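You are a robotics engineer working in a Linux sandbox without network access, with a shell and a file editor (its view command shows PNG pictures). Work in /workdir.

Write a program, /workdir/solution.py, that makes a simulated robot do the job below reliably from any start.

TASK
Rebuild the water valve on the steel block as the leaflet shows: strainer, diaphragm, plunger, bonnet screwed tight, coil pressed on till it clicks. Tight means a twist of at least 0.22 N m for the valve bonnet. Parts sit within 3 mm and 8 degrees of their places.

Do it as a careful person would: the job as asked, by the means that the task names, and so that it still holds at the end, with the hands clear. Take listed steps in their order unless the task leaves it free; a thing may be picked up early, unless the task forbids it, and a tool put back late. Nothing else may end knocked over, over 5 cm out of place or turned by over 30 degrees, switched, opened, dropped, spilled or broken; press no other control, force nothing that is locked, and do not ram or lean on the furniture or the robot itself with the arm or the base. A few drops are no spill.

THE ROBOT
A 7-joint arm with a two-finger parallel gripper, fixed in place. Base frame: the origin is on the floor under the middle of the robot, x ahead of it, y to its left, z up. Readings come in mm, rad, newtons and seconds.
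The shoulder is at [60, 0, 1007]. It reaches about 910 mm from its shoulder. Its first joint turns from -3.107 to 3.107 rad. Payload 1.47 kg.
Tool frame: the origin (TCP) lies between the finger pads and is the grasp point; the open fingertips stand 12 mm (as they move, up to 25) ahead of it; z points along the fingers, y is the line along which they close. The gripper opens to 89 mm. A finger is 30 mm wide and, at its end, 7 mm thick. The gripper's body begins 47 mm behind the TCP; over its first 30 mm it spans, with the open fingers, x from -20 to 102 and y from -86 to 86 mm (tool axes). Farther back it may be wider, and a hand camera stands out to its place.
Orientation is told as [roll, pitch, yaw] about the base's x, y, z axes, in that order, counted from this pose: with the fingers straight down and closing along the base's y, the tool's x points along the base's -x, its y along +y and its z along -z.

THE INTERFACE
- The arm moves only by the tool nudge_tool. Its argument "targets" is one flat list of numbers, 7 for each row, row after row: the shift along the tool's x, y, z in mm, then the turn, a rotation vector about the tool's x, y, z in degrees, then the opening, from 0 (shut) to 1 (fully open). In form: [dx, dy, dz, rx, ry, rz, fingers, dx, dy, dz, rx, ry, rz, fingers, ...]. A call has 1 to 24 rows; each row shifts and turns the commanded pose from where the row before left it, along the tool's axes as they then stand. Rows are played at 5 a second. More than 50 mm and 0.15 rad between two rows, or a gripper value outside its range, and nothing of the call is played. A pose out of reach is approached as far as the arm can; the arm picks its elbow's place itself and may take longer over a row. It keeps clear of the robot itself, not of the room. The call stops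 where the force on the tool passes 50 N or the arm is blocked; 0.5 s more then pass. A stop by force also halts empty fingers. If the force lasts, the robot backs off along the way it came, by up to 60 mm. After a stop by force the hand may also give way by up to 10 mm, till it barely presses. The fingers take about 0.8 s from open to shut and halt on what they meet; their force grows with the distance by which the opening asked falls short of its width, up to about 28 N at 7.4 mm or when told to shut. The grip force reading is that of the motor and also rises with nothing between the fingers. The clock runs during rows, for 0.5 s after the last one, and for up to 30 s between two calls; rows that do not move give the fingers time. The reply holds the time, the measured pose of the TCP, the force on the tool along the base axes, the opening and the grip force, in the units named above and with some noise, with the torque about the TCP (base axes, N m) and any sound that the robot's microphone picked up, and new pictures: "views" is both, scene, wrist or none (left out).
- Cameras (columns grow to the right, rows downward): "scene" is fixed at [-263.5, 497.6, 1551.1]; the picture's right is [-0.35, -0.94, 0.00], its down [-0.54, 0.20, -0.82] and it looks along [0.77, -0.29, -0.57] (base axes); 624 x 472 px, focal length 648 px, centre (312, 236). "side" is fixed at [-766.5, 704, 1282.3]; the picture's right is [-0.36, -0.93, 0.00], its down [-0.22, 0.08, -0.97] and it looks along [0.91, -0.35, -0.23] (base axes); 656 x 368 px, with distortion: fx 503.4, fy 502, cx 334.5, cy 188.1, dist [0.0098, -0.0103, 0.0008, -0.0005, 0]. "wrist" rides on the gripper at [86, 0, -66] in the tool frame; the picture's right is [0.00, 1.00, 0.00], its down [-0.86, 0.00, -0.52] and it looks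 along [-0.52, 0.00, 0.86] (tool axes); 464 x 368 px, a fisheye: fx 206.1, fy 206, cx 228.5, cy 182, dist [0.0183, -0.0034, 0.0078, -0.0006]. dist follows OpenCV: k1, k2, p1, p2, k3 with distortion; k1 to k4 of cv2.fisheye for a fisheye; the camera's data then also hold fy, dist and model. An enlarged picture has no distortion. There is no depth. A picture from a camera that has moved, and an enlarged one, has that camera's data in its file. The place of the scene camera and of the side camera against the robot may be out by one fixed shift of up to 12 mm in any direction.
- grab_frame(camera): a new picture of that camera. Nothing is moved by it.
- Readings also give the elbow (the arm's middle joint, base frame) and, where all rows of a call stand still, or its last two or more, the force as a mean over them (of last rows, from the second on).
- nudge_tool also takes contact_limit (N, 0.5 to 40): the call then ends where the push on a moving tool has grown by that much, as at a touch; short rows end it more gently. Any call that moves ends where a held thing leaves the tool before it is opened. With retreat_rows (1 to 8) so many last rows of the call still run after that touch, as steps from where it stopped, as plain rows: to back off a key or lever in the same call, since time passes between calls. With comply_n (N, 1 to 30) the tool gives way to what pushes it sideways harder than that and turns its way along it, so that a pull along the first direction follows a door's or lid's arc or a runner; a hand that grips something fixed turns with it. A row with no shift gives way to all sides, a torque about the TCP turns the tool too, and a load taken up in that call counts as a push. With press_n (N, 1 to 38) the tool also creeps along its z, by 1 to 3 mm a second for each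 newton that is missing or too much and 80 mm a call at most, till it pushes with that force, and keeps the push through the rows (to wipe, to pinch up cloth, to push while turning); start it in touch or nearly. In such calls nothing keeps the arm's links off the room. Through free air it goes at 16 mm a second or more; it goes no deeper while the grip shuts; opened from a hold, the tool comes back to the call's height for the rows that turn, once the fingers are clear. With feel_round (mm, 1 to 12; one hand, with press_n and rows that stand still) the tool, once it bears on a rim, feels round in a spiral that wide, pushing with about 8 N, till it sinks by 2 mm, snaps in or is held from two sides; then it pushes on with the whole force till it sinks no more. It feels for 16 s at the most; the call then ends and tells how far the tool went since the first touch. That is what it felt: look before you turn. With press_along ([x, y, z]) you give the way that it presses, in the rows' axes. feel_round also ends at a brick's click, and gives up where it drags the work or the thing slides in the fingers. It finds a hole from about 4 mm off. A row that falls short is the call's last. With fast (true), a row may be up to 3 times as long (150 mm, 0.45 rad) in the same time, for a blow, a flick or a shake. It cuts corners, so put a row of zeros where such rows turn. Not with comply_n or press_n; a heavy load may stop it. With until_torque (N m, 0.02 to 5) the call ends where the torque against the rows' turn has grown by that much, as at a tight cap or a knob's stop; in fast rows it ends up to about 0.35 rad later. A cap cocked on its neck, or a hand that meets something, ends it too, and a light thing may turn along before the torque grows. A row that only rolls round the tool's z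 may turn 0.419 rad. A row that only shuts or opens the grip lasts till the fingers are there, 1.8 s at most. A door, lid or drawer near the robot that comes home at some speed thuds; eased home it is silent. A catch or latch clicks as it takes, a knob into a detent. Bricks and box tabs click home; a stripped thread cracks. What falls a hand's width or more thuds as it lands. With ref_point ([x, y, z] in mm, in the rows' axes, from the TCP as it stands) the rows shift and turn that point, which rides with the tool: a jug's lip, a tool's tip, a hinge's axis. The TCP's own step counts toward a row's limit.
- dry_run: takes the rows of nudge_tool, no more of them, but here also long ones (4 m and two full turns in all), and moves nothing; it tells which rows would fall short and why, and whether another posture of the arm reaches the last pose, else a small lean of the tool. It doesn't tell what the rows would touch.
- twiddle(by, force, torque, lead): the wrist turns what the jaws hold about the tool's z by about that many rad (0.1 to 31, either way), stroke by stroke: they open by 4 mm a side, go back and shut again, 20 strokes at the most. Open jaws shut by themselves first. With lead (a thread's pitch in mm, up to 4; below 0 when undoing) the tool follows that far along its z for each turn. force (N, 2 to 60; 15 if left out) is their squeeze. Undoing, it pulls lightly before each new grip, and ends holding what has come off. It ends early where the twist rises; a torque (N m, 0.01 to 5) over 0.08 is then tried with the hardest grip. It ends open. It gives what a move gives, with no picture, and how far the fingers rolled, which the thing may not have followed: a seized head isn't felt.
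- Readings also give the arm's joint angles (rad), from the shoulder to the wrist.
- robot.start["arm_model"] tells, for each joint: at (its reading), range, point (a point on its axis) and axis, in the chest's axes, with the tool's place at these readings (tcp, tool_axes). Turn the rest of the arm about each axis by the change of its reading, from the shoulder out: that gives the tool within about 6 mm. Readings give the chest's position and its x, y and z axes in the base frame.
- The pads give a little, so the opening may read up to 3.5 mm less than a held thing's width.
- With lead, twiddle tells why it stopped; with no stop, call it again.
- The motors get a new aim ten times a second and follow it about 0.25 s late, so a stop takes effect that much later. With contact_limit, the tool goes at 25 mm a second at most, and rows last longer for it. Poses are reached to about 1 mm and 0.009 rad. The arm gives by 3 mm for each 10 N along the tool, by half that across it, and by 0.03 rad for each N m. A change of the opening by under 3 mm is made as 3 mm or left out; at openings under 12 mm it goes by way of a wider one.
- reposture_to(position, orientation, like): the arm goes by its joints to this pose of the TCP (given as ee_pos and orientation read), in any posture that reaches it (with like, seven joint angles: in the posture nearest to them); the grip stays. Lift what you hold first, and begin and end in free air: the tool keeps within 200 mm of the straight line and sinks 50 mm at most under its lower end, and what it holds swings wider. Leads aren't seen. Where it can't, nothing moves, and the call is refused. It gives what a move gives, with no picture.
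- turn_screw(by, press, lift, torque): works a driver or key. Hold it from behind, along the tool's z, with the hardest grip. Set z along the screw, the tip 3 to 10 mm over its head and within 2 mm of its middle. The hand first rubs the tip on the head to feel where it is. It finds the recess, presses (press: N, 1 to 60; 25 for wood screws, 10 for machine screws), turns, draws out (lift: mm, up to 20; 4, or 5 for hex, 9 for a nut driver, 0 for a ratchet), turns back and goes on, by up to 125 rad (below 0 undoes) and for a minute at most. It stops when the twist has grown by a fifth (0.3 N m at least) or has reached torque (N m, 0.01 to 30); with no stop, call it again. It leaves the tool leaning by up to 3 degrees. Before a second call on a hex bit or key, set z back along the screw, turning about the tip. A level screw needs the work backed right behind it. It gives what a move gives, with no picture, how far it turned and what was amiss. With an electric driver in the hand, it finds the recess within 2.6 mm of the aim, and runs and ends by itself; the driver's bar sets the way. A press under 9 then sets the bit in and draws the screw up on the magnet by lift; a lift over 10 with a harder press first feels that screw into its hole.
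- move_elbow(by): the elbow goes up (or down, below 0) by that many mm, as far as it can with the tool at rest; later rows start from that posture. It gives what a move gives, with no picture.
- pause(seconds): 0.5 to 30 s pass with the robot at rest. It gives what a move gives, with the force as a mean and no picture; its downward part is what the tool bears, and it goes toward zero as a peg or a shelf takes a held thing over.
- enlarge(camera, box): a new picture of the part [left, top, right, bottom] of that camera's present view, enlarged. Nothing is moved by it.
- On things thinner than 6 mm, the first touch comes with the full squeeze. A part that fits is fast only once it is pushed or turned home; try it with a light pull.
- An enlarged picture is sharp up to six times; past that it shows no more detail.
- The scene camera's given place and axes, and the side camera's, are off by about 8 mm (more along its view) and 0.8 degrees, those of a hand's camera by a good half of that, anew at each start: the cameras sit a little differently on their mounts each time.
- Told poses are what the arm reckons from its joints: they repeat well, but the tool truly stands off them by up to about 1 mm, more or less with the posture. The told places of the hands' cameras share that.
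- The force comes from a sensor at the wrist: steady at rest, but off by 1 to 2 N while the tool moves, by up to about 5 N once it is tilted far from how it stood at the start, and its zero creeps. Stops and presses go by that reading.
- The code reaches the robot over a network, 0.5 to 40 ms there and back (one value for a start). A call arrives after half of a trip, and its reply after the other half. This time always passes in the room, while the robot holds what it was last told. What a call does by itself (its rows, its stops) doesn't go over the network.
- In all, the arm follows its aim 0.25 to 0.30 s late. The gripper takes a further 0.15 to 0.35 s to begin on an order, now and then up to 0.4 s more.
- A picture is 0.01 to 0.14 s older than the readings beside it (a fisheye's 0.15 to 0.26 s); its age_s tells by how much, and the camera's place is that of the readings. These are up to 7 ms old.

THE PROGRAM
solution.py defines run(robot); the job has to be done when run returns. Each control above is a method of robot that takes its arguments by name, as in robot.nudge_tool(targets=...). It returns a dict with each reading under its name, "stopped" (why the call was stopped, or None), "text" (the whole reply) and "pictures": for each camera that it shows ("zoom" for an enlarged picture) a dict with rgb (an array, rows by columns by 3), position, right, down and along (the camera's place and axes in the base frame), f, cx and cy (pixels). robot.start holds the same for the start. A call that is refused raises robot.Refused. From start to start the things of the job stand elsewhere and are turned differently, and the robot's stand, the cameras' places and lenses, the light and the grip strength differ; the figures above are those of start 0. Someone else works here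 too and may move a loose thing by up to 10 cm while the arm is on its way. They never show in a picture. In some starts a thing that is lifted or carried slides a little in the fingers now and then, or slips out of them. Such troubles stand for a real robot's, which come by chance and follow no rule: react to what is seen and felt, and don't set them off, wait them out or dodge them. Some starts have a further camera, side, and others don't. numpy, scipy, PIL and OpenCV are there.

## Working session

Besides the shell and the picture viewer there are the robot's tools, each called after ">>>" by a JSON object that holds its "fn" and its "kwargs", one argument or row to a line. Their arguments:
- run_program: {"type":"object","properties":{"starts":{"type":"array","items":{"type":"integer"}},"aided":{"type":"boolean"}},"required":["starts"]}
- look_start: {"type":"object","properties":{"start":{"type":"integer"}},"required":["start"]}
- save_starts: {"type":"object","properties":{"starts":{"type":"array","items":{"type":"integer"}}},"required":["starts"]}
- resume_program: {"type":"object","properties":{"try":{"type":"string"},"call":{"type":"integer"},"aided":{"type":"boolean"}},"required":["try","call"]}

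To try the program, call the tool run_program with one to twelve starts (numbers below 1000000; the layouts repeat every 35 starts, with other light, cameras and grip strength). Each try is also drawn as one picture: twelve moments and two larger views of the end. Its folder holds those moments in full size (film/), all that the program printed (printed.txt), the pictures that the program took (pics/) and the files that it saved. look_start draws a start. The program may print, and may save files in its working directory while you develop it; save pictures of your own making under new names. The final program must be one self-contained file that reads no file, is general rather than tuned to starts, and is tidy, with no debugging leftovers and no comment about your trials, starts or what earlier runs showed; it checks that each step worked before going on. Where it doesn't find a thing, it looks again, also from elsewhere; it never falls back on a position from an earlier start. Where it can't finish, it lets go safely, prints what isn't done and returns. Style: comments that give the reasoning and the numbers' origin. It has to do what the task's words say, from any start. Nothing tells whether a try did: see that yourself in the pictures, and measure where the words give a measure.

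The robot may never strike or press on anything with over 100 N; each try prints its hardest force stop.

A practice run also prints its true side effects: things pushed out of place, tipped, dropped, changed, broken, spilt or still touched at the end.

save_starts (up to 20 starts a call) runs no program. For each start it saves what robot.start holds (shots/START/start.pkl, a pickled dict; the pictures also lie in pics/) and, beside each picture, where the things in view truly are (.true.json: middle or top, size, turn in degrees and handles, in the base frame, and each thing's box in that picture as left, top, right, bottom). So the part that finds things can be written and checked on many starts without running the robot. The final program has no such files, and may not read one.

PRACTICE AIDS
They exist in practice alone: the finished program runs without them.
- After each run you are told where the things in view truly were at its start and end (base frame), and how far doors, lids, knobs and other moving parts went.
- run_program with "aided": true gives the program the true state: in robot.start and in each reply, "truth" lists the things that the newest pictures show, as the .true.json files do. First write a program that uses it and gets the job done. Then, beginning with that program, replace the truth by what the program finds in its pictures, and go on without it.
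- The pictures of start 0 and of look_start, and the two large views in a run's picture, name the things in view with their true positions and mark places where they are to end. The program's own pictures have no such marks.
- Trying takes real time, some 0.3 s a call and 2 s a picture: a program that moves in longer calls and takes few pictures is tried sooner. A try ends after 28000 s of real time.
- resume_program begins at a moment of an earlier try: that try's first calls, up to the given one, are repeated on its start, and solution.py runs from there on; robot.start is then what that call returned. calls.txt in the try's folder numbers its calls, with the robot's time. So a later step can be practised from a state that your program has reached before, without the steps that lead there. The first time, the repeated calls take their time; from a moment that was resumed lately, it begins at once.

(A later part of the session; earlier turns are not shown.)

```bash
cd /workdir && cat src/8_*.py; cat dev/tail.py dev/tail2.py dev/hook_twist.py
```

```text
# ---------------------------------------------------------------- the job

TIGHT_AT, PITCH = 43.7, 2.3  # the bonnet's base over the table when it is home, and its thread
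TWIST = 0.3  # N m: a third more than the 0.22 asked; the pads slip at about twice this
RIBS = 20
STRIDE = 0.13  # rad a row, of the 0.15 allowed
CLICKED_AT = 66.5  # the coil's base once its clip has taken
# How far a tab or terminal may be turned, of the task's 8 degrees. Later steps and measuring each add about 1.
TURN_AT_FIRST, TURN_AT_LAST = 4 * DEG, 7 * DEG
ATTEMPTS = 10


class Job(Hands):
    def insert(self, part):
        """Lowers the held part into its seat, by sight and then by feel, and lets go."""
        arm = self.arm
        rise = part.mouth + HOVER - part.seat[2, 3]

        def pose_at(height, spin):
            return self.body.pose @ part.seat @ shift(z=height) @ turn(z=spin) @ inv(self.in_hand)

        def off_seat():
            return inv(self.body.pose @ part.seat) @ arm.tool @ self.in_hand

        def line_up():
            for spin in self.placings(part, self.in_hand):
                if self.travel(pose_at(rise, spin)):
                    return spin
            raise Upset(f"there is no clear way to the valve with the {part.name}")

        self.see_in_hand()
        spin = line_up()
        # The seats forgive about 1 mm. A part that catches although it seems in line is tried a little
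        # to each side: first along the tool's x, in which the camera is least sure.
        for offset in (0, 0), (0, 0), (1.3, 0), (-1.3, 0), (0, 1.1), (0, -1.1):
            for _ in range(3):
                self.see_in_hand()
                self.track_body()
                off = off_seat()
                if norm(off[:2, 3]) < 3 and tilt_of(off) < 2 * DEG and off[2, 3] > rise - HOVER + 3:
                    break
                spin = line_up()
            if self.clearance([pose_at(0, spin)], arm.width)[0] < 0:
                raise Upset(f"the {part.name} has slid too far in the fingers")
            aside = shift(*arm.tool[:2, :2] @ offset)
            arm.feel(*[aside @ arm.corrected(pose_at(height, spin)) for height in (rise - HOVER + 2, -3)], force=4)
            if off_seat()[2, 3] < (part.rim - part.seat[2, 3]) / 2:
                return self.let_go()
            self.lift()
        raise Upset(f"the {part.name} does not go in")

    def install(self, part):
        """Fetches a part, puts it in and makes sure that it is there."""
        if part in self.fitted:
            return
        if not (self.near_valve(part) and self.seated(part, part.seat, TURN_AT_FIRST)):
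            if part.pose is None or not self.near_valve(part):
                self.survey(part)
            self.fetch(part)
            self.arm.heard = ""
            self.insert(part)
            if not self.seated(part, part.seat, TURN_AT_FIRST):
                raise Upset(f"the {part.name} does not sit right")
        self.fitted.append(part)
        self.lost_at = None

    def near_valve(self, part):
        place = self.lost_at if part.pose is None else part.middle()
        return place is not None and norm((place - (self.body.pose @ part.seat)[:3, 3])[:2]) < 25

    def arc(self, bonnet):
        """The longest run of grips round the bonnet, clockwise, that are in reach and clear all the way down."""
        best, opening = [], bonnet.grip[0] + 14
        outward = heading(bonnet.pose[:3, 3] - self.arm.joints.shoulder) - heading(self.body.pose[:3, 0])
        for lean in LEANS:
            grips = []
            for roll in np.arange(-2.6, 2.61, STRIDE):
                grip = top_grip(bonnet, outward - np.pi - roll, lean)
                ends = [self.body.pose @ shift(CHAMBER_X, 0, z) @ grip for z in (TIGHT_AT, bonnet.seat[2, 3] + 14)]
                clear = self.clearance(ends, opening, bonnet).min() > 4
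                grips = grips + [grip] if clear and all(self.reachable(pose) for pose in ends) else []
                best = grips if len(grips) > len(best) else best
            if len(best) > 15:
                break
        if len(best) < 5:
            raise Upset("there is no room to turn the bonnet")
        return best

    def read_bonnet(self, bonnet):
        """The bonnet's height in the body's frame, and the turn of its ribs within their spacing."""
        self.track_body()
        view = self.arm.zoom(bonnet.middle(), bonnet.size + 6)
        axis = self.body.pose @ shift(CHAMBER_X)
        guesses = [axis @ shift(z=bonnet.pose[2, 3] - self.table + dz) for dz in (0, -1.5, 1.5)]
        tries = [fit([view], bonnet, guess, [.15, .15, 2, .004, .004, 0], 1.5) for guess in guesses]
        pose, share = max(tries, key=lambda entry: entry[1])
        if share < SEEN:
            if bonnet.pose[2, 3] > self.table + bonnet.seat[2, 3] - 1:  # the thread has not taken: put it on anew
                self.fitted.remove(bonnet)
            raise Upset("the bonnet does not sit square on the valve")
        bonnet.pose = pose
        angles = heading(carry(inv(axis), view.eye)) + np.linspace(-1, 1, 120) * 2 * np.pi / RIBS * 2
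        wall = np.array([np.c_[23 * np.cos(angles), 23 * np.sin(angles), z + 0 * angles] for z in range(5, 16, 2)])
        pixels = view.project(carry(bonnet.pose, wall)).astype(np.float32)
        shade = cv2.remap(view.rgb.mean(2).astype(np.float32), pixels, None, cv2.INTER_LINEAR).mean(0)
        ribs = np.angle(np.sum(np.gradient(shade) * np.hanning(len(shade)) * np.exp(1j * RIBS * angles))) / RIBS
        return bonnet.pose[2, 3] - self.table, ribs

    def bears_twist(self, poses, zero):
        """Winds the wrist on pose by pose till the twist stands above TWIST, and still does after a rest."""
        arm = self.arm
        for pose in poses:
            arm.play([pose])
            if arm.torque[2] - zero > TWIST:
                arm.play([pose] * 2)
                if arm.torque[2] - zero > TWIST:
                    return True
        return False

    def screw_down(self, bonnet):
        """Turns the bonnet home stroke by stroke.

        Ribs snatching at the pads also make the torque jump, so one reading proves nothing. It is
        tight once it is down and, in a fresh grip, bears the twist at rest while its ribs stay put.
        """
        self.install(bonnet)
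        arm, width, grips = self.arm, bonnet.grip[0], self.arc(bonnet)

        def pose_at(angle, height):
            return self.body.pose @ shift(CHAMBER_X, 0, height) @ turn(z=-angle) @ grips[0]

        arm.set_opening(width + 14)
        if not self.travel(self.drawn_in(self.standing_off(bonnet, pose_at(0, bonnet.pose[2, 3] - self.table)))):
            raise Upset("there is no clear way to the bonnet")
        height, _ = self.read_bonnet(bonnet)
        if arm.feel(*[arm.corrected(pose_at(0, height + z)) for z in (14, 0)], force=5, step=3):
            raise Upset("the fingers met something beside the bonnet")
        arm.move([arm.aim])
        height, ribs = self.read_bonnet(bonnet)
        stopped = None
        for _ in range(30):
            # Briskly down to 0.7 mm short of home, as the height is good to half that; then slowly.
            room, free = STRIDE * (len(grips) - 1), (height - TIGHT_AT - 0.7) / PITCH * 2 * np.pi
            brisk = free > 0.4 and not (stopped and height < TIGHT_AT + 1.5)
            angles = np.arange(0, min(room, free), STRIDE) if brisk else np.arange(0, min(room, 2.5), 0.03)
            heights, zero = height - PITCH * angles / (2 * np.pi), arm.torque[2]
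            # Till the thread has taken, it is pressed on lightly: 1 mm of the arm's give is 2 to 3 N.
            press = 1.0 if height > bonnet.seat[2, 3] - 1 else 0.0
            poses = [arm.corrected(pose_at(angle, z - press)) for angle, z in zip(angles, heights)]
            self.shut_on(bonnet, width)
            stopped = arm.play(poses[1:], until_torque=2 * TWIST if brisk else TWIST)
            # From the first resistance to tight it takes up to 70 degrees; half of that is tried in one grip.
            bore_it = stopped and not brisk and self.bears_twist(poses[arm.got_to(poses) + 1:][:20], zero)
            done = arm.got_to(poses)
            arm.set_opening(width + 14)
            bonnet.pose = shift(z=heights[done] - height) @ bonnet.pose
            back = np.linspace(angles[done], 0, int(angles[done] / STRIDE) + 2)
            arm.move([arm.corrected(pose_at(angle, heights[done])) for angle in back])
            before, (height, ribs) = ribs, self.read_bonnet(bonnet)
            # Within one rib's spacing, the ribs tell how far it went.
            stood = angles[done] < 15 * DEG and abs(wrap(ribs - before, 2 * np.pi / RIBS)) < 3 * DEG
            if bore_it and stood and height < TIGHT_AT + 1.5:
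                return arm.back_off(stand_off(bonnet, inv(grips[0])))
        raise Upset("the bonnet does not come tight")

    def clicked(self):
        """Whether the clip was heard since the last part was put on."""
        return "snap" in self.arm.heard or "click" in self.arm.heard

    def press_home(self, coil):
        """Presses on the coil's top, a fingertip each side of the bonnet's tube, till its clip takes.

        The grip alone would slide at 16 N, and the clip needs about 20.
        """
        self.install(coil)
        if self.clicked():
            return
        arm, opening = self.arm, 18.5
        arm.set_opening(opening)
        top = self.body.pose @ coil.seat @ shift(z=coil.height)
        # Leaning, the fingertips bear with their lower edge, so that edge goes over the middle.
        poses = [top @ turn(z=spin) @ pose_of((0, 0, 0), FINGERS_DOWN) @ turn(y=lean)
                 @ shift(PAD_HALF * np.sign(lean), 0, -fingertip(opening)) for lean in LEANS for spin in circle(12)]
        poses.sort(key=lambda pose: 10 * tilt_of(pose @ turn(y=np.pi)) + norm(rotvec(inv(arm.aim) @ pose)))
        pose = next((p for p in poses if self.reachable(p) and self.travel(shift(z=14) @ p)), None)
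        if pose is None:
            raise Upset("there is no clear way to the top of the coil")
        before = self.body.pose
        self.track_body()
        pose = arm.corrected(self.body.pose @ inv(before) @ pose)
        touched = arm.feel(shift(z=8) @ pose, shift(z=-6) @ pose, force=4)
        if not touched or arm.tool[2, 3] > pose[2, 3] + 2.5:
            raise Upset("the fingers did not land on the coil")
        landed = arm.aim
        for force in 26, 36:  # each push counts from a slack arm; arm and fingers give by under 1 mm a newton
            arm.feel(shift(z=-0.9 * force) @ landed, force=force, step=1)
            arm.move(between(arm.aim, shift(z=3) @ landed, 8))
            if self.clicked():
                return arm.move(between(arm.aim, shift(z=25) @ pose, 8))
        self.fitted.remove(coil)  # how it sits is looked at again before another push
        raise Upset("the coil has not clicked")

    def check_result(self):
        """A last look at the two parts that still show."""
        strainer, coil = self.parts[0], self.parts[-1]
        self.install(strainer)
        if not self.seated(strainer, strainer.seat, TURN_AT_LAST):
            self.fitted.remove(strainer)
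            raise Upset("the strainer does not sit right")
        known = coil.pose
        if not self.seated(coil, shift(CHAMBER_X, 0, CLICKED_AT), TURN_AT_LAST):
            coil.pose = known
            raise Upset("the coil does not sit right")

    def stand_clear(self):
        self.arm.set_opening(self.arm.width + 14)
        self.arm.back_off(50)
        self.arm.raise_elbow()

    def recover(self):
        """Ends with the hand empty and clear, and with the valve's place known."""
        if self.held:
            self.arm.play([self.arm.aim] * 6)  # fingers that have lost their hold need time to shut
            if not self.holding():
                self.let_go_by_feel()
        if self.held:
            self.lift()
        else:
            self.stand_clear()
        if self.valve_lost:
            self.refind_body()
        if self.held:
            with suppress(Upset):  # unseen, it still goes down by feel
                self.see_in_hand()
            self.put_down(self.upright_holds(), self.free_spots(self.taken_from))

    def rebuild(self):
        bonnet, coil = self.parts[3:]
        self.to_do = [("find the valve and the parts", self.get_bearings)]
        self.to_do += [(f"fit the {part.name}", partial(self.install, part)) for part in self.parts[:4]]
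        self.to_do += [("screw the bonnet tight", partial(self.screw_down, bonnet)),
                       ("fit the coil", partial(self.install, coil)),
                       ("press the coil home", partial(self.press_home, coil)),
                       ("check the result", self.check_result),
                       ("take the hand away", self.stand_clear)]
        while self.to_do:
            name, step = self.to_do[0]
            for attempt in range(ATTEMPTS):
                try:
                    if attempt:
                        self.recover()
                    step()
                    break
                except GiveUp:
                    raise
                except Exception as trouble:  # an upset, a refused call or a fit with no solution: look afresh
                    print(f"{name}: {trouble}")
            else:
                raise GiveUp(f"{ATTEMPTS} attempts to {name} failed")
            self.to_do.pop(0)

    def let_go_safely(self):
        """Sets down what is held, if need be on whatever lies below, and stands clear."""
        self.valve_lost = False
        with suppress(Exception):
            return self.recover()
        with suppress(Exception):
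            if self.held:
                self.let_go_by_feel()
            self.stand_clear()


def run(robot):
    job = Job(robot)
    try:
        job.rebuild()
        print("The valve is rebuilt.")
    except GiveUp as reason:
        job.let_go_safely()
        print(f"Stopped: {reason}. Not done: {', '.join(name for name, _ in job.to_do)}.")

# ================= debugging tail (never part of the final program)
import pickle as _pk, time as _tm, traceback as _tb
np.set_printoptions(precision=2,suppress=True,linewidth=170)
import builtins as _bi
_DF=open('dbg.txt','w') if __name__!='solution' or not __import__('os').path.exists('src') else None
def print(*a,**k):
    _bi.print(*a,file=_DF,flush=True)
    if not str(a[0]).startswith(' '): _bi.print(*a)
    _e=__import__('sys').exc_info()[1]
    if _e is not None and not isinstance(_e,(Upset,GiveUp)) and ': ' in str(a[0]): _bi.print(_tb.format_exc()[-700:])
_LOG=[]; _T={}; _t0=_tm.time()
def _truth(r):
    for t in r.get('truth') or []: _T[t['name'].split()[-1]]=t
_last=['']
class _Spy:
    def __init__(s,r): s._r=r; s.start=r.start; s.Refused=r.Refused; s.t=0; _truth(r.start)
    def __getattr__(s,n):
        f=getattr(s._r,n)
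        def g(**k):
            r=f(**k); _old=dict(_T); _truth(r); s.t=r.get('t',s.t)
            for _n,_t in _T.items():
                _o=_old.get(_n); _h=_J.held.name if _J.held else ''
                if _o and _n!=_h and _n!=_last[0] and norm(np.subtract(_o['centre'],_t['centre']))>4: print(f'MOVED [{s.t:.0f}] {_n} {_o["centre"]} -> {_t["centre"]} t{_t.get("tilt")} tcp {r.get("ee_pos")}')
            if r.get('truth'): _last[0]=_J.held.name if _J.held else ''
            if r.get('stopped'): print(f'      [{s.t:.0f}] {n} stopped: {r["stopped"][:70]} F={r.get("wrist_force")} T={r.get("ft_torque")}')
            if r.get('heard'): print(f'      [{s.t:.0f}] HEARD {r["heard"]}')
            for kk in r:
                if 'short' in kk: print('      ',kk,r[kk])
            return r
        return g
_view=Arm.view
def _v(self,pic):
    v=_view(self,pic); v.idx=len(_LOG)
    _LOG.append(dict(pic=pic,tool=self.tool.copy(),width=self.width,mend=self.mend.copy(),truth=dict(_T),q=self.angles.copy(),tag='',fits=[])); return v
Arm.view=_v
_fit=fit
def fit(views,thing,guess,doubt,reach,others=(),about=None):
    pose,share=_fit(views,thing,guess,doubt,reach,others,about)
    i=getattr(views[-1],'idx',None)
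    if i is not None: _LOG[i]['fits'].append(dict(name=thing.name,guess=guess,pose=pose,share=share,doubt=doubt,reach=reach,about=about,others=[(o.name,o.pose.copy()) for o in others]))
    return pose,share
_move=Arm.move
def _m(self,poses):
    q=self.angles
    for p in poses:
        s=self.joints.solve(q,p); q=q if s is None else s[0]
    _move(self,poses); gap=inv(poses[-1])@self.tool
    if abs(q-self.angles).max()>.25 or norm(gap[:3,3])>1.5 or norm(rotvec(gap))>.012: print('      move: gap',gap[:3,3],rotvec(gap)/DEG,'q',self.angles,'dq',self.angles-q)
Arm.move=_m
def _wrapm(cls,name,fmt=None):
    f=getattr(cls,name)
    def g(self,*a,**k):
        t=_tm.process_time(); r=f(self,*a,**k)
        print(f'  [{self.robot.t:.0f}s pic {len(_LOG)} cpu {_tm.process_time()-t:.1f}] {name}',*[x.name for x in a if hasattr(x,'name')],fmt(self,r,*a) if fmt else '')
        return r
    setattr(cls,name,g)
def _ps(p): return 'None' if p is None else f'{p[:3,3]} y{heading(p[:3,0])/DEG:.1f} t{tilt_of(p)/DEG:.1f}'
def _tr(n):
    t=_T.get(n); return '' if not t else f'TRUE {t["centre"]} y{t.get("yaw")} t{t.get("tilt")}'
_wrapm(Bench,'locate_board',lambda s,r:_ps(s.board.pose)+_tr('board'))
_wrapm(Bench,'map_obstacles',lambda s,r,*a:(f'{_ps(s.leaflet.pose@shift((s.leaflet.solids[0].low[0]+s.leaflet.solids[0].high[0])/2))} w{(s.leaflet.solids[0].high-s.leaflet.solids[0].low)[0]:.0f}' if s.leaflet else 'NO LEAFLET')+f' clutter {0 if s.clutter is None else s.clutter.n} '+_tr('leaflet'))
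_wrapm(Bench,'find_body',lambda s,r,*a:_ps(r)+_tr('body'))
_wrapm(Bench,'calibrate',lambda s,r:_ps(s.body.pose)+f' mend {s.arm.mend[:3,3]} {rotvec(s.arm.mend)/DEG}')
def _tp(part,pose):
    t=_T.get(part.name)
    if pose is None: return 'None '+_tr(part.name)
    if not t: return _ps(pose)
    c=carry(pose,np.array([0,3. if part.name=='coil' else 0,dict(strainer=13.3,diaphragm=10,plunger=14,bonnet=28,coil=14)[part.name]]))
    return f'err {c-t["centre"]} y{heading(pose[:3,0])/DEG:.1f}/{t["yaw"]} t{tilt_of(pose)/DEG:.1f}/{t["tilt"]}'
_wrapm(Finder,'measure',lambda s,r,p,*a:f'{r[1]:.2f} '+_tp(p,r[0]))
_wrapm(Finder,'hunt',lambda s,r,p,*a:_tp(p,r))
_wrapm(Finder,'survey')
_cs=Finder.check_stance
def _c(self,part,views,poses):
    try: _cs(self,part,views,poses)
    finally:
        f=_LOG[views[-1].idx]['fits'][-1]; print(f'    stance {part.name} {f["share"]:.2f} rise {part.middle(f["pose"])[2]-part.middle(poses[-1])[2]:.1f} lean {norm(f["pose"][:3,2]-poses[-1][:3,2])/DEG:.1f}',_tp(part,f['pose']))
Finder.check_stance=_c
_wrapm(Finder,'track_body',lambda s,r,*a:f'{_LOG[-1]["fits"][-1]["share"]:.2f} '+_ps(s.body.pose))
_wrapm(Finder,'see_in_hand',lambda s,r:f'{[round(float(f["share"]),2) for f in _LOG[-1]["fits"]]} w{s.arm.width} in_hand {s.in_hand[:3,3]} sl{np.arctan2(s.in_hand[0,2],-s.in_hand[2,2])/DEG:.1f} seat {(inv(s.body.pose@s.held.seat)@s.held.pose)[:3,3]} '+_tp(s.held,s.held.pose)+f' TH{carry(inv(s.arm.tool),np.array(_T[s.held.name]["centre"]))}')
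_wrapm(Finder,'seated',lambda s,r,p,seat,*a:f'{r} {[round(float(f["share"]),2) for f in _LOG[-1]["fits"]]} '+('' if p.pose is None else _ps(inv(s.body.pose@seat)@p.pose))+' '+_tp(p,p.pose))
_wrapm(Hands,'take',lambda s,r,*a:f'w{s.arm.width} tilt {norm(split(s.arm.tool)[1])/DEG:.0f} q7 {s.arm.angles[6]:.2f}')
_wrapm(Hands,'fetch'); _wrapm(Hands,'make_room'); _wrapm(Hands,'put_down',lambda s,r,*a:f'tilt {norm(split(s.arm.tool)[1])/DEG:.0f}')
_wrapm(Job,'insert',lambda s,r,*a:f'tilt {norm(split(s.arm.tool)[1])/DEG:.0f} q7 {s.arm.angles[6]:.2f}')
_wrapm(Job,'arc',lambda s,r,*a:len(r)); _wrapm(Job,'read_bonnet',lambda s,r,b:f'z {r[0]:.2f} ribs {r[1]/DEG:.1f} sh {max(f["share"] for f in _LOG[-1]["fits"]):.2f} '+_tr('bonnet')+f' body y{_T.get("body",{}).get("yaw")}')
_wrapm(Job,'press_home'); _wrapm(Job,'recover')
_init=Job.__init__
def _i(self,robot):
    global _J
    _J=self; _init(self,robot)
Job.__init__=_i
_run=run
def run(robot):
    robot=_Spy(robot)
    try: _run(robot)
    except Exception: _tb.print_exc(file=__import__('sys').stdout)
    finally:
        for l in _LOG: l['table']=_J.table; l['board']=_J.board.pose; l['body']=_J.body.pose; l['leaflet']=_J.leaflet and (_J.leaflet.pose,_J.leaflet.solids[0].low,_J.leaflet.solids[0].high)
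        _pk.dump(_LOG,open('log.pkl','wb')); print('real',_tm.time()-_t0,'robot',robot.t)
_bt=Job.bears_twist
def _b(self,b,z):
    r=_bt(self,b,z); print('      bears',r,self.arm.torque,z); return r
Job.bears_twist=_b


def _sd(self, bonnet):
    self.install(bonnet)
    var=int(abs(self.robot.start['ee_pos'][0])*10+.5)%2
    if var: bonnet.grip=(46,13,0)
    print('VARIANT',bonnet.grip)
    arm, width, grips = self.arm, bonnet.grip[0], self.arc(bonnet)
    def pose_at(angle, height):
        return self.body.pose @ shift(CHAMBER_X, 0, height) @ turn(z=-angle) @ grips[0]
    arm.set_opening(width + 14)
    self.travel(self.drawn_in(self.standing_off(bonnet, pose_at(0, bonnet.pose[2, 3] - self.table))))
    height, _ = self.read_bonnet(bonnet)
    arm.feel(*[arm.corrected(pose_at(0, height + z)) for z in (14, 0)], force=5, step=3)
    arm.move([arm.aim])
    height, ribs = self.read_bonnet(bonnet)
    rel=lambda:_T['body']['yaw']-_T['bonnet']['yaw']
    st=dict(prev=rel(),tot=0); rows=[]; stood=0; slow=False
    def total():
        st['tot']+=(rel()-st['prev']+20)%360-20; st['prev']=rel(); return st['tot']
    for g in range(16):
        room, free = STRIDE * (len(grips) - 1), (height - TIGHT_AT - 0.5) / PITCH * 2 * np.pi
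        brisk = free > 0.4 and not slow
        slow=not brisk
        angles = np.arange(0, min(room, free), STRIDE) if brisk else np.arange(0, min(room, 1.3), 0.03)
        heights, zero = height - PITCH * angles / (2 * np.pi), arm.torque[2]
        press = 1.0 if height > bonnet.seat[2, 3] - 1 else 0.0
        poses = [arm.corrected(pose_at(angle, z - press)) for angle, z in zip(angles, heights)]
        self.shut_on(bonnet, width); t0=total(); hist=[]
        if brisk: arm.play(poses[1:], until_torque=2 * TWIST)
        else:
            for i,p in enumerate(poses[1:]):
                arm.play([p]); row=dict(g=g,i=i,T=arm.torque.copy(),zero=zero,w=arm.width)
                if i%4==3:
                    try: row['h'],row['ribs']=_rb(self,bonnet)
                    except Upset: pass
                    row.update(tot=total(),body=_T['body']['yaw'],yaw=heading(self.body.pose[:3,0])/DEG); hist.append(row['tot'])
                rows.append(row)
                if len(hist)>5 and hist[-1]-hist[-6]<2: break
        done = arm.got_to(poses)
        arm.set_opening(width + 14)
        bonnet.pose = shift(z=heights[done] - height) @ bonnet.pose
        back = np.linspace(angles[done], 0, int(angles[done] / STRIDE) + 2)
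        arm.move([arm.corrected(pose_at(angle, heights[done])) for angle in back])
        height, ribs = self.read_bonnet(bonnet)
        stood=stood+1 if total()-t0<2 else 0
        _pk.dump(rows,open('twist.pkl','wb'))
        if stood==2: break
    print('END',total()); raise GiveUp('experiment over')
_rb=Job.read_bonnet
Job.screw_down=_sd
```

```bash
cd /workdir && cat dev/t61.py; python3 dev/t61.py 041; ls runs | tail -30; cat dev/t60.py; grep -l twiddle -r dev/*.py runs/*/calls.txt 2>/dev/null | head
```

```text
import pickle,glob,numpy as np,cv2,re,sys
fs=sorted(glob.glob('runs/%s_*/twist.pkl'%sys.argv[1])); H=150; W=1500
im=np.full((H*len(fs),W,3),255,np.uint8)
for k,f in enumerate(fs):
    R=pickle.load(open(f,'rb')); y0=H*k+H-25; var=re.findall(r'VARIANT (.*)',open(f.replace('twist.pkl','dbg.txt')).read())[-1]
    cv2.putText(im,f.split('/')[1][4:]+' '+var,(3,H*k+14),0,.45,(0,0,0))
    for lv in 0,.3: cv2.line(im,(0,int(y0-lv*140)),(W,int(y0-lv*140)),(200,200,200))
    sx=min(8,W/(len(R)+1)); last=None; pt=None
    for i,r in enumerate(R):
        x=int(i*sx+4)
        if r['i']==0: cv2.line(im,(x,H*k),(x,H*k+H),(0,160,0)); last=None
        cv2.line(im,(x,y0),(x,int(y0-(r['T'][2]-r['zero'])*140)),(255,0,0),2)
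        cv2.circle(im,(x,int(y0-60-(r['w']-44.5)*25)),1,(0,0,255),-1)
        if 'tot' in r:
            d='' if pt is None else f"{r['tot']-pt[0]:.0f}"; b='' if pt is None or r['body']==pt[1] else f"{pt[1]-r['body']:.0f}"; pt=r['tot'],r['body']
            cv2.putText(im,d,(x-10,y0+12),0,.36,(0,0,0)); cv2.putText(im,b,(x-10,y0+23),0,.36,(0,0,220))
cv2.imwrite('v/twist.png',im)
033_start95
033_start96
033_start97
033_start99
034_start95
035_start108
035_start138
035_start46
035_start48
035_start57
035_start60
035_start63
035_start72
036_start72
037_start72
038_start85
039_start85
040_start138
041_start1
041_start104
041_start138
041_start2
041_start29
041_start4
041_start60
041_start72
041_start85
041_start96
041_start97
041_start99
import re,glob
for f in sorted(glob.glob('runs/0*/dbg.txt')):
    seq=[];out=[];tot=0;prev=None
    for l in open(f):
        m=re.search(r'read_bonnet bonnet z ([\d.]+) ribs (\S+) .*TRUE \[.*, ([\d.]+)\] y(\S+) t\S+ body y(\S+)',l)
        if m and m[5]!='None':
            rel=float(m[4])-float(m[5])
            if prev is not None:
                d=(prev-rel+20)%360-20; tot+=d
                if tot>1000: out.append(f'{tot:.0f}({m[1]})')
            prev=rel
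        elif 'bears True' in l: out.append('B')
    if tot: print(f.split('/')[1],' '.join(out[-11:]))
runs/007_start19/calls.txt
runs/008_start19/calls.txt
runs/009_start19/calls.txt
runs/010_start19/calls.txt
runs/011_start19/calls.txt
runs/012_start19/calls.txt
runs/013_start19/calls.txt
runs/014_start19/calls.txt
runs/015_start19/calls.txt
runs/016_start19/calls.txt
```

View /workdir/v/twist.png

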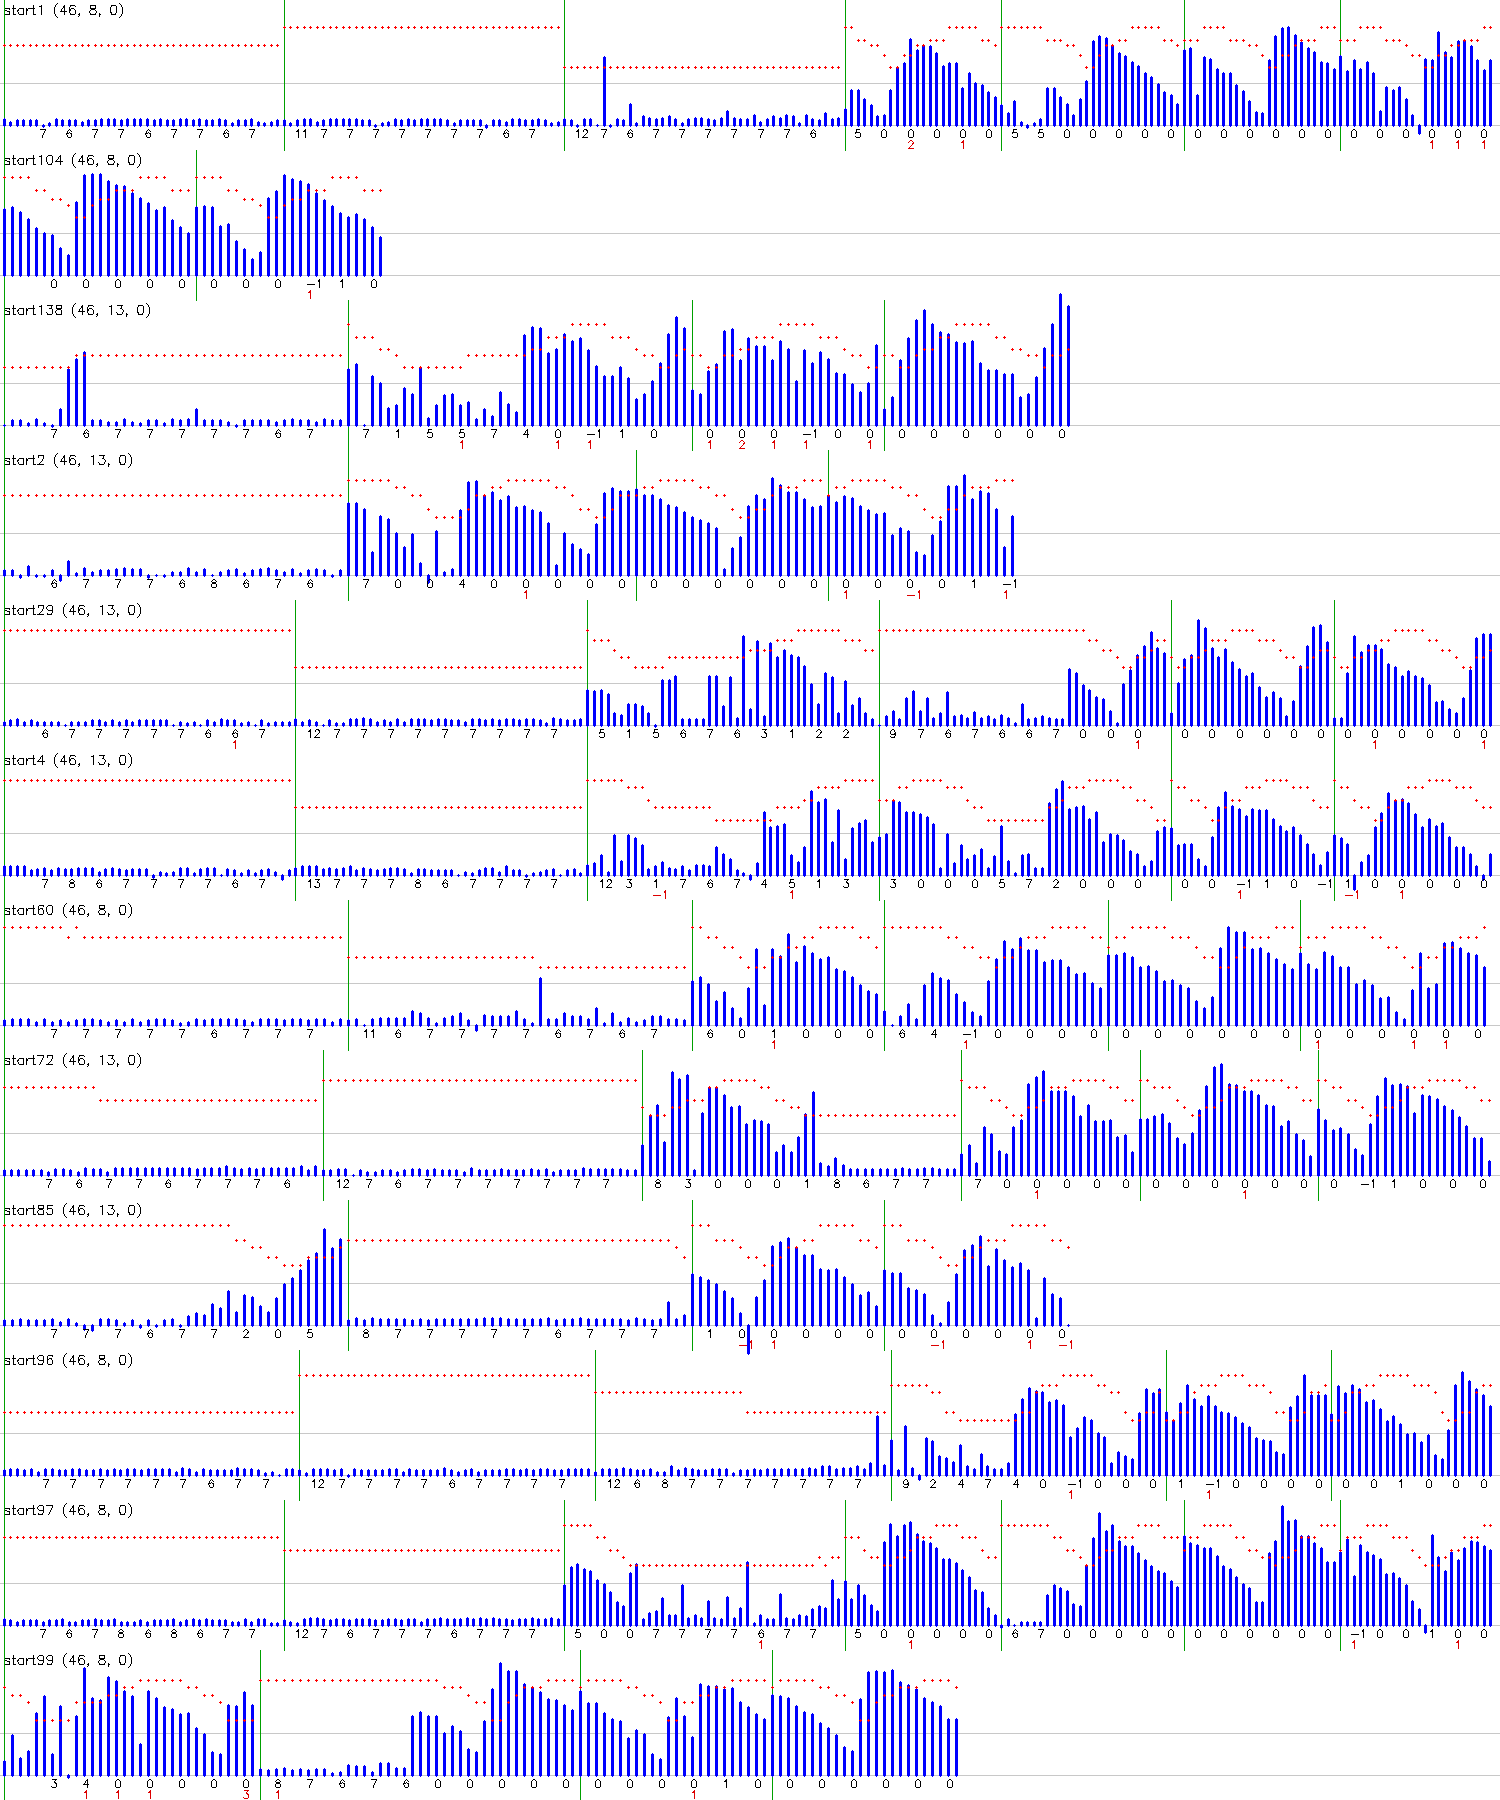

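```bash
cd /workdir && for r in 007 008 009 010 011 012 013 014 015 016; do echo == $r; grep -n twiddle runs/${r}_start19/calls.txt | cut -c1-200 | tail -4; grep -i -E "twiddle|rolled|twist" runs/${r}_start19/printed.txt | cut -c1-260 | tail -6; done 2>&1 | head -90; python3 dev/t60.py | tail -32
```

```text
== 007
134:134 170.9 s twiddle
136:136 200.3 s twiddle
138:138 237.7 s twiddle
141:141 250.7 s twiddle
tw | t: 141.2 ; ee_pos: [661.5, 130.9, 828.2] ; orientation: [-0.002, 0.002, 1.278] ; wrist_force: [-0.1, 0.1, 0.1] ; mean force: [-0.12, 0.11, 0.02] ; ft_torque: [-0.02, -0.01, 0.0] ; width: 67.9 ; finger_force: 0.1 ; joint angles: [0.689, 0.738, -0.625, 1.53
tw | t: 170.9 ; ee_pos: [662.0, 131.0, 825.8] ; orientation: [0.002, 0.002, 1.285] ; wrist_force: [0.1, -0.1, 0.0] ; mean force: [0.05, -0.07, 0.02] ; ft_torque: [0.0, 0.03, 0.0] ; width: 67.9 ; finger_force: 0.1 ; joint angles: [0.564, 0.695, -0.45, 1.543, 0.
tw | t: 200.3 ; ee_pos: [661.9, 130.7, 824.5] ; orientation: [0.009, -0.002, 1.29] ; wrist_force: [0.1, 0.0, 0.1] ; mean force: [0.1, -0.02, 0.07] ; ft_torque: [-0.01, 0.02, 0.0] ; width: 67.9 ; finger_force: 0.0 ; joint angles: [0.508, 0.684, -0.382, 1.539, 0
tw | t: 237.7 ; ee_pos: [661.9, 130.9, 822.8] ; orientation: [0.009, 0.001, 0.836] ; wrist_force: [0.0, -0.1, 0.1] ; mean force: [0.03, -0.01, -0.05] ; ft_torque: [0.0, 0.01, 0.01] ; width: 67.9 ; finger_force: 0.1 ; joint angles: [0.548, 0.696, -0.433, 1.543,
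tw | t: 250.7 ; ee_pos: [662.2, 131.2, 822.5] ; orientation: [0.007, 0.0, 0.723] ; wrist_force: [0.1, -0.1, 0.1] ; mean force: [0.14, -0.05, 0.0] ; ft_torque: [0.01, 0.02, 0.0] ; width: 67.9 ; finger_force: 0.0 ; joint angles: [0.562, 0.702, -0.452, 1.543, 0.3
== 008
132:132 141.2 s twiddle
134:134 170.9 s twiddle
136:136 200.3 s twiddle
== 009
132:132 141.2 s twiddle
134:134 170.9 s twiddle
136:136 200.3 s twiddle
== 010
132:132 141.2 s twiddle
134:134 170.9 s twiddle
136:136 200.3 s twiddle
== 011
152:152 314.6 s twiddle
154:154 338.8 s twiddle
156:156 354.8 s twiddle
158:158 377.5 s twiddle
0.15 221.1 [662.3, 131.1, 823.4] 51.9 2.255 [0.0, 0.0, 0.1] 0.0 67.9 the twist at the wrist rose to the torque asked for 3.264 3 [] (126.0, [662.0, 130.0, 822.0]) (155.0, [680.0, 122.0, 778.0])
0.22 234.8 [662.8, 130.9, 822.8] 24.1 2.698 [0.1, 0.0, 0.1] 0.0 66.7 the twist at the wrist rose to the torque asked for 0.279 2 [] (100.0, [662.0, 130.0, 822.0]) (155.0, [680.0, 122.0, 778.0])
0.3 255.4 [662.3, 132.0, 822.0] 55.5 2.201 [0.2, -0.2, 0.1] 0.0 67.3 the twist at the wrist rose to the torque asked for 0.349 2 [] (72.0, [661.0, 130.0, 822.0]) (155.0, [680.0, 122.0, 778.0])
0.4 268.0 [662.1, 132.2, 822.1] 56.1 2.192 [0.1, -0.1, -0.2] 0.0 66.7 the twist at the wrist rose to the torque asked for 0.0 2 [] (72.0, [661.0, 130.0, 822.0]) (155.0, [679.0, 122.0, 778.0])
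0.5 281.7 [662.3, 132.6, 821.6] 54.3 2.222 [0.2, 0.0, 0.0] 0.01 66.3 the twist at the wrist rose to the torque asked for 0.017 2 [] (73.0, [661.0, 130.0, 822.0]) (155.0, [679.0, 122.0, 778.0])
0.6 298.3 [662.7, 133.5, 821.7] 52.3 2.26 [0.0, 0.1, 0.0] 0.0 67.3 the twist at the wrist rose to the torque asked for 0.942 2 [] (71.0, [661.0, 130.0, 822.0]) (154.0, [679.0, 122.0, 778.0])
== 012
136:136 200.3 s twiddle
140:140 221.1 s twiddle
142:142 234.8 s twiddle
144:144 255.4 s twiddle
== 013
136:136 200.3 s twiddle
140:140 221.1 s twiddle
142:142 234.8 s twiddle
144:144 255.4 s twiddle
== 014
136:136 200.3 s twiddle
140:140 221.1 s twiddle
142:142 234.8 s twiddle
144:144 255.4 s twiddle
== 015
136:136 200.3 s twiddle
140:140 221.1 s twiddle
142:142 234.8 s twiddle
144:144 255.4 s twiddle
== 016
136:136 200.3 s twiddle
140:140 221.1 s twiddle
142:142 234.8 s twiddle
144:144 255.4 s twiddle
032_start5 1116(43.36) B 1198(43.25) 1198(42.81) B 1198(43.42)
033_start104 1103(43.49) B 1146(43.54) 1168(43.45) B 1177(43.45) B 1181(43.58) B 1181(43.40)
033_start2 1050(44.57) 1072(44.09) 1135(44.09) B 1139(44.14) B 1179(43.96) B 1179(43.96) B 1179(43.67)
033_start5 1021(43.99) 1163(43.52) B 1166(43.56) B 1166(43.60)
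033_start71 1049(44.09) 1192(43.84) 1215(43.80) B 1215(43.77)
033_start73 1014(44.36) 1152(43.50) B 1194(43.88) B 1194(43.77)
033_start76 1006(44.20) 1147(43.47) 1183(43.62) B 1194(43.61) B 1194(43.65)
033_start80 1027(44.59) 1048(44.26) 1191(44.00) 1223(43.90) B 1225(43.91)
033_start85 1012(44.20) 1141(43.66) B 1143(43.71) B 1144(43.66)
033_start96 1051(43.12) B 1145(43.17) B 1153(43.17) B 1159(43.18) B 1161(43.07) B 1160(43.37)
033_start97 1101(43.58) B 1111(43.54) B 1155(43.13) B 1166(43.42) B 1166(43.32)
033_start99 1020(43.87) 1157(43.37) B 1157(43.29)
034_start95 1028(44.22) 1136(43.85) B 1137(43.89) B 1181(43.77) B 1181(43.66)
035_start138 1048(44.03) 1164(44.07) B 1164(43.80) B 1211(43.88) B 1211(43.94)
035_start46 1018(44.34) 1133(43.73) B 1179(43.80) B 1179(43.85)
035_start48 1127(43.65) 1169(43.53) B 1169(43.84)
035_start57 1034(44.38) 1126(43.94) 1160(43.96) B 1166(43.85) B 1166(44.06)
035_start60 1014(44.34) 1157(43.78) B 1157(43.78)
035_start63 1132(43.53) B 1138(43.40) B 1214(43.58) B 1214(43.57)
035_start72 1114(43.51) 1161(43.61) B 1161(43.76) B 1182(43.65) B
041_start1 1195(43.44) 1195(43.24) 1195(43.50) 1195(43.29) 1195(43.40) 1195(43.35) 1195(43.64) 1195(43.06) 1195(43.49) 1195(43.46) 1195(43.32)
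041_start104 1200(43.02) 1200(42.94) 1200(43.09) 1200(44.30) 1200(43.48) 1200(43.19) 1200(43.18) 1199(43.18) 1200(42.97) 1200(43.06) 1200(42.46)
041_start138 1175(44.02) 1175(43.81) 1175(43.45) 1175(43.86) 1175(43.28) 1175(43.51) 1175(43.63) 1175(43.39) 1175(43.40) 1175(43.36) 1175(43.96)
041_start2 1166(43.69) 1166(44.00) 1166(43.56) 1166(43.84) 1166(43.96) 1166(43.72) 1166(43.81) 1166(43.53) 1167(43.71) 1166(43.32) 1166(43.97)
041_start29 1196(42.57) 1196(43.00) 1196(42.95) 1196(43.37) 1196(42.56) 1196(42.97) 1196(43.53) 1196(43.45) 1196(42.94) 1196(43.26) 1196(43.64)
041_start4 1200(42.97) 1200(42.98) 1199(42.68) 1199(43.44) 1200(42.90) 1200(43.03) 1200(43.22) 1200(42.91) 1200(42.91) 1200(42.92) 1200(43.93)
041_start60 1211(43.05) 1211(43.00) 1211(43.04) 1211(43.50) 1211(43.65) 1211(43.79) 1211(43.70) 1211(43.02) 1211(43.80) 1211(43.71) 1211(43.72)
041_start72 1177(43.17) 1177(42.84) 1177(43.20) 1177(43.70) 1177(43.25) 1176(43.31) 1177(43.09) 1177(43.28) 1177(43.50) 1177(43.53) 1177(43.63)
041_start85 1167(43.67) 1167(43.64) 1167(43.62) 1167(43.71) 1167(43.44) 1167(43.40) 1167(43.47) 1167(43.21) 1167(43.18) 1167(43.36) 1167(43.73)
041_start96 1166(42.97) 1166(42.66) 1166(43.10) 1166(43.11) 1166(42.83) 1166(42.95) 1167(42.93) 1167(42.52) 1167(42.60) 1167(42.89) 1167(43.12)
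041_start97 1189(42.70) 1189(42.52) 1189(42.55) 1189(43.37) 1188(43.48) 1188(43.28) 1188(43.26) 1189(42.46) 1189(42.92) 1189(43.00) 1189(43.23)
041_start99 1181(42.78) 1182(43.21) 1182(43.33) 1181(43.26) 1182(42.63) 1182(42.57) 1182(42.53) 1182(42.70) 1182(42.71) 1182(42.58) 1182(43.30)
```

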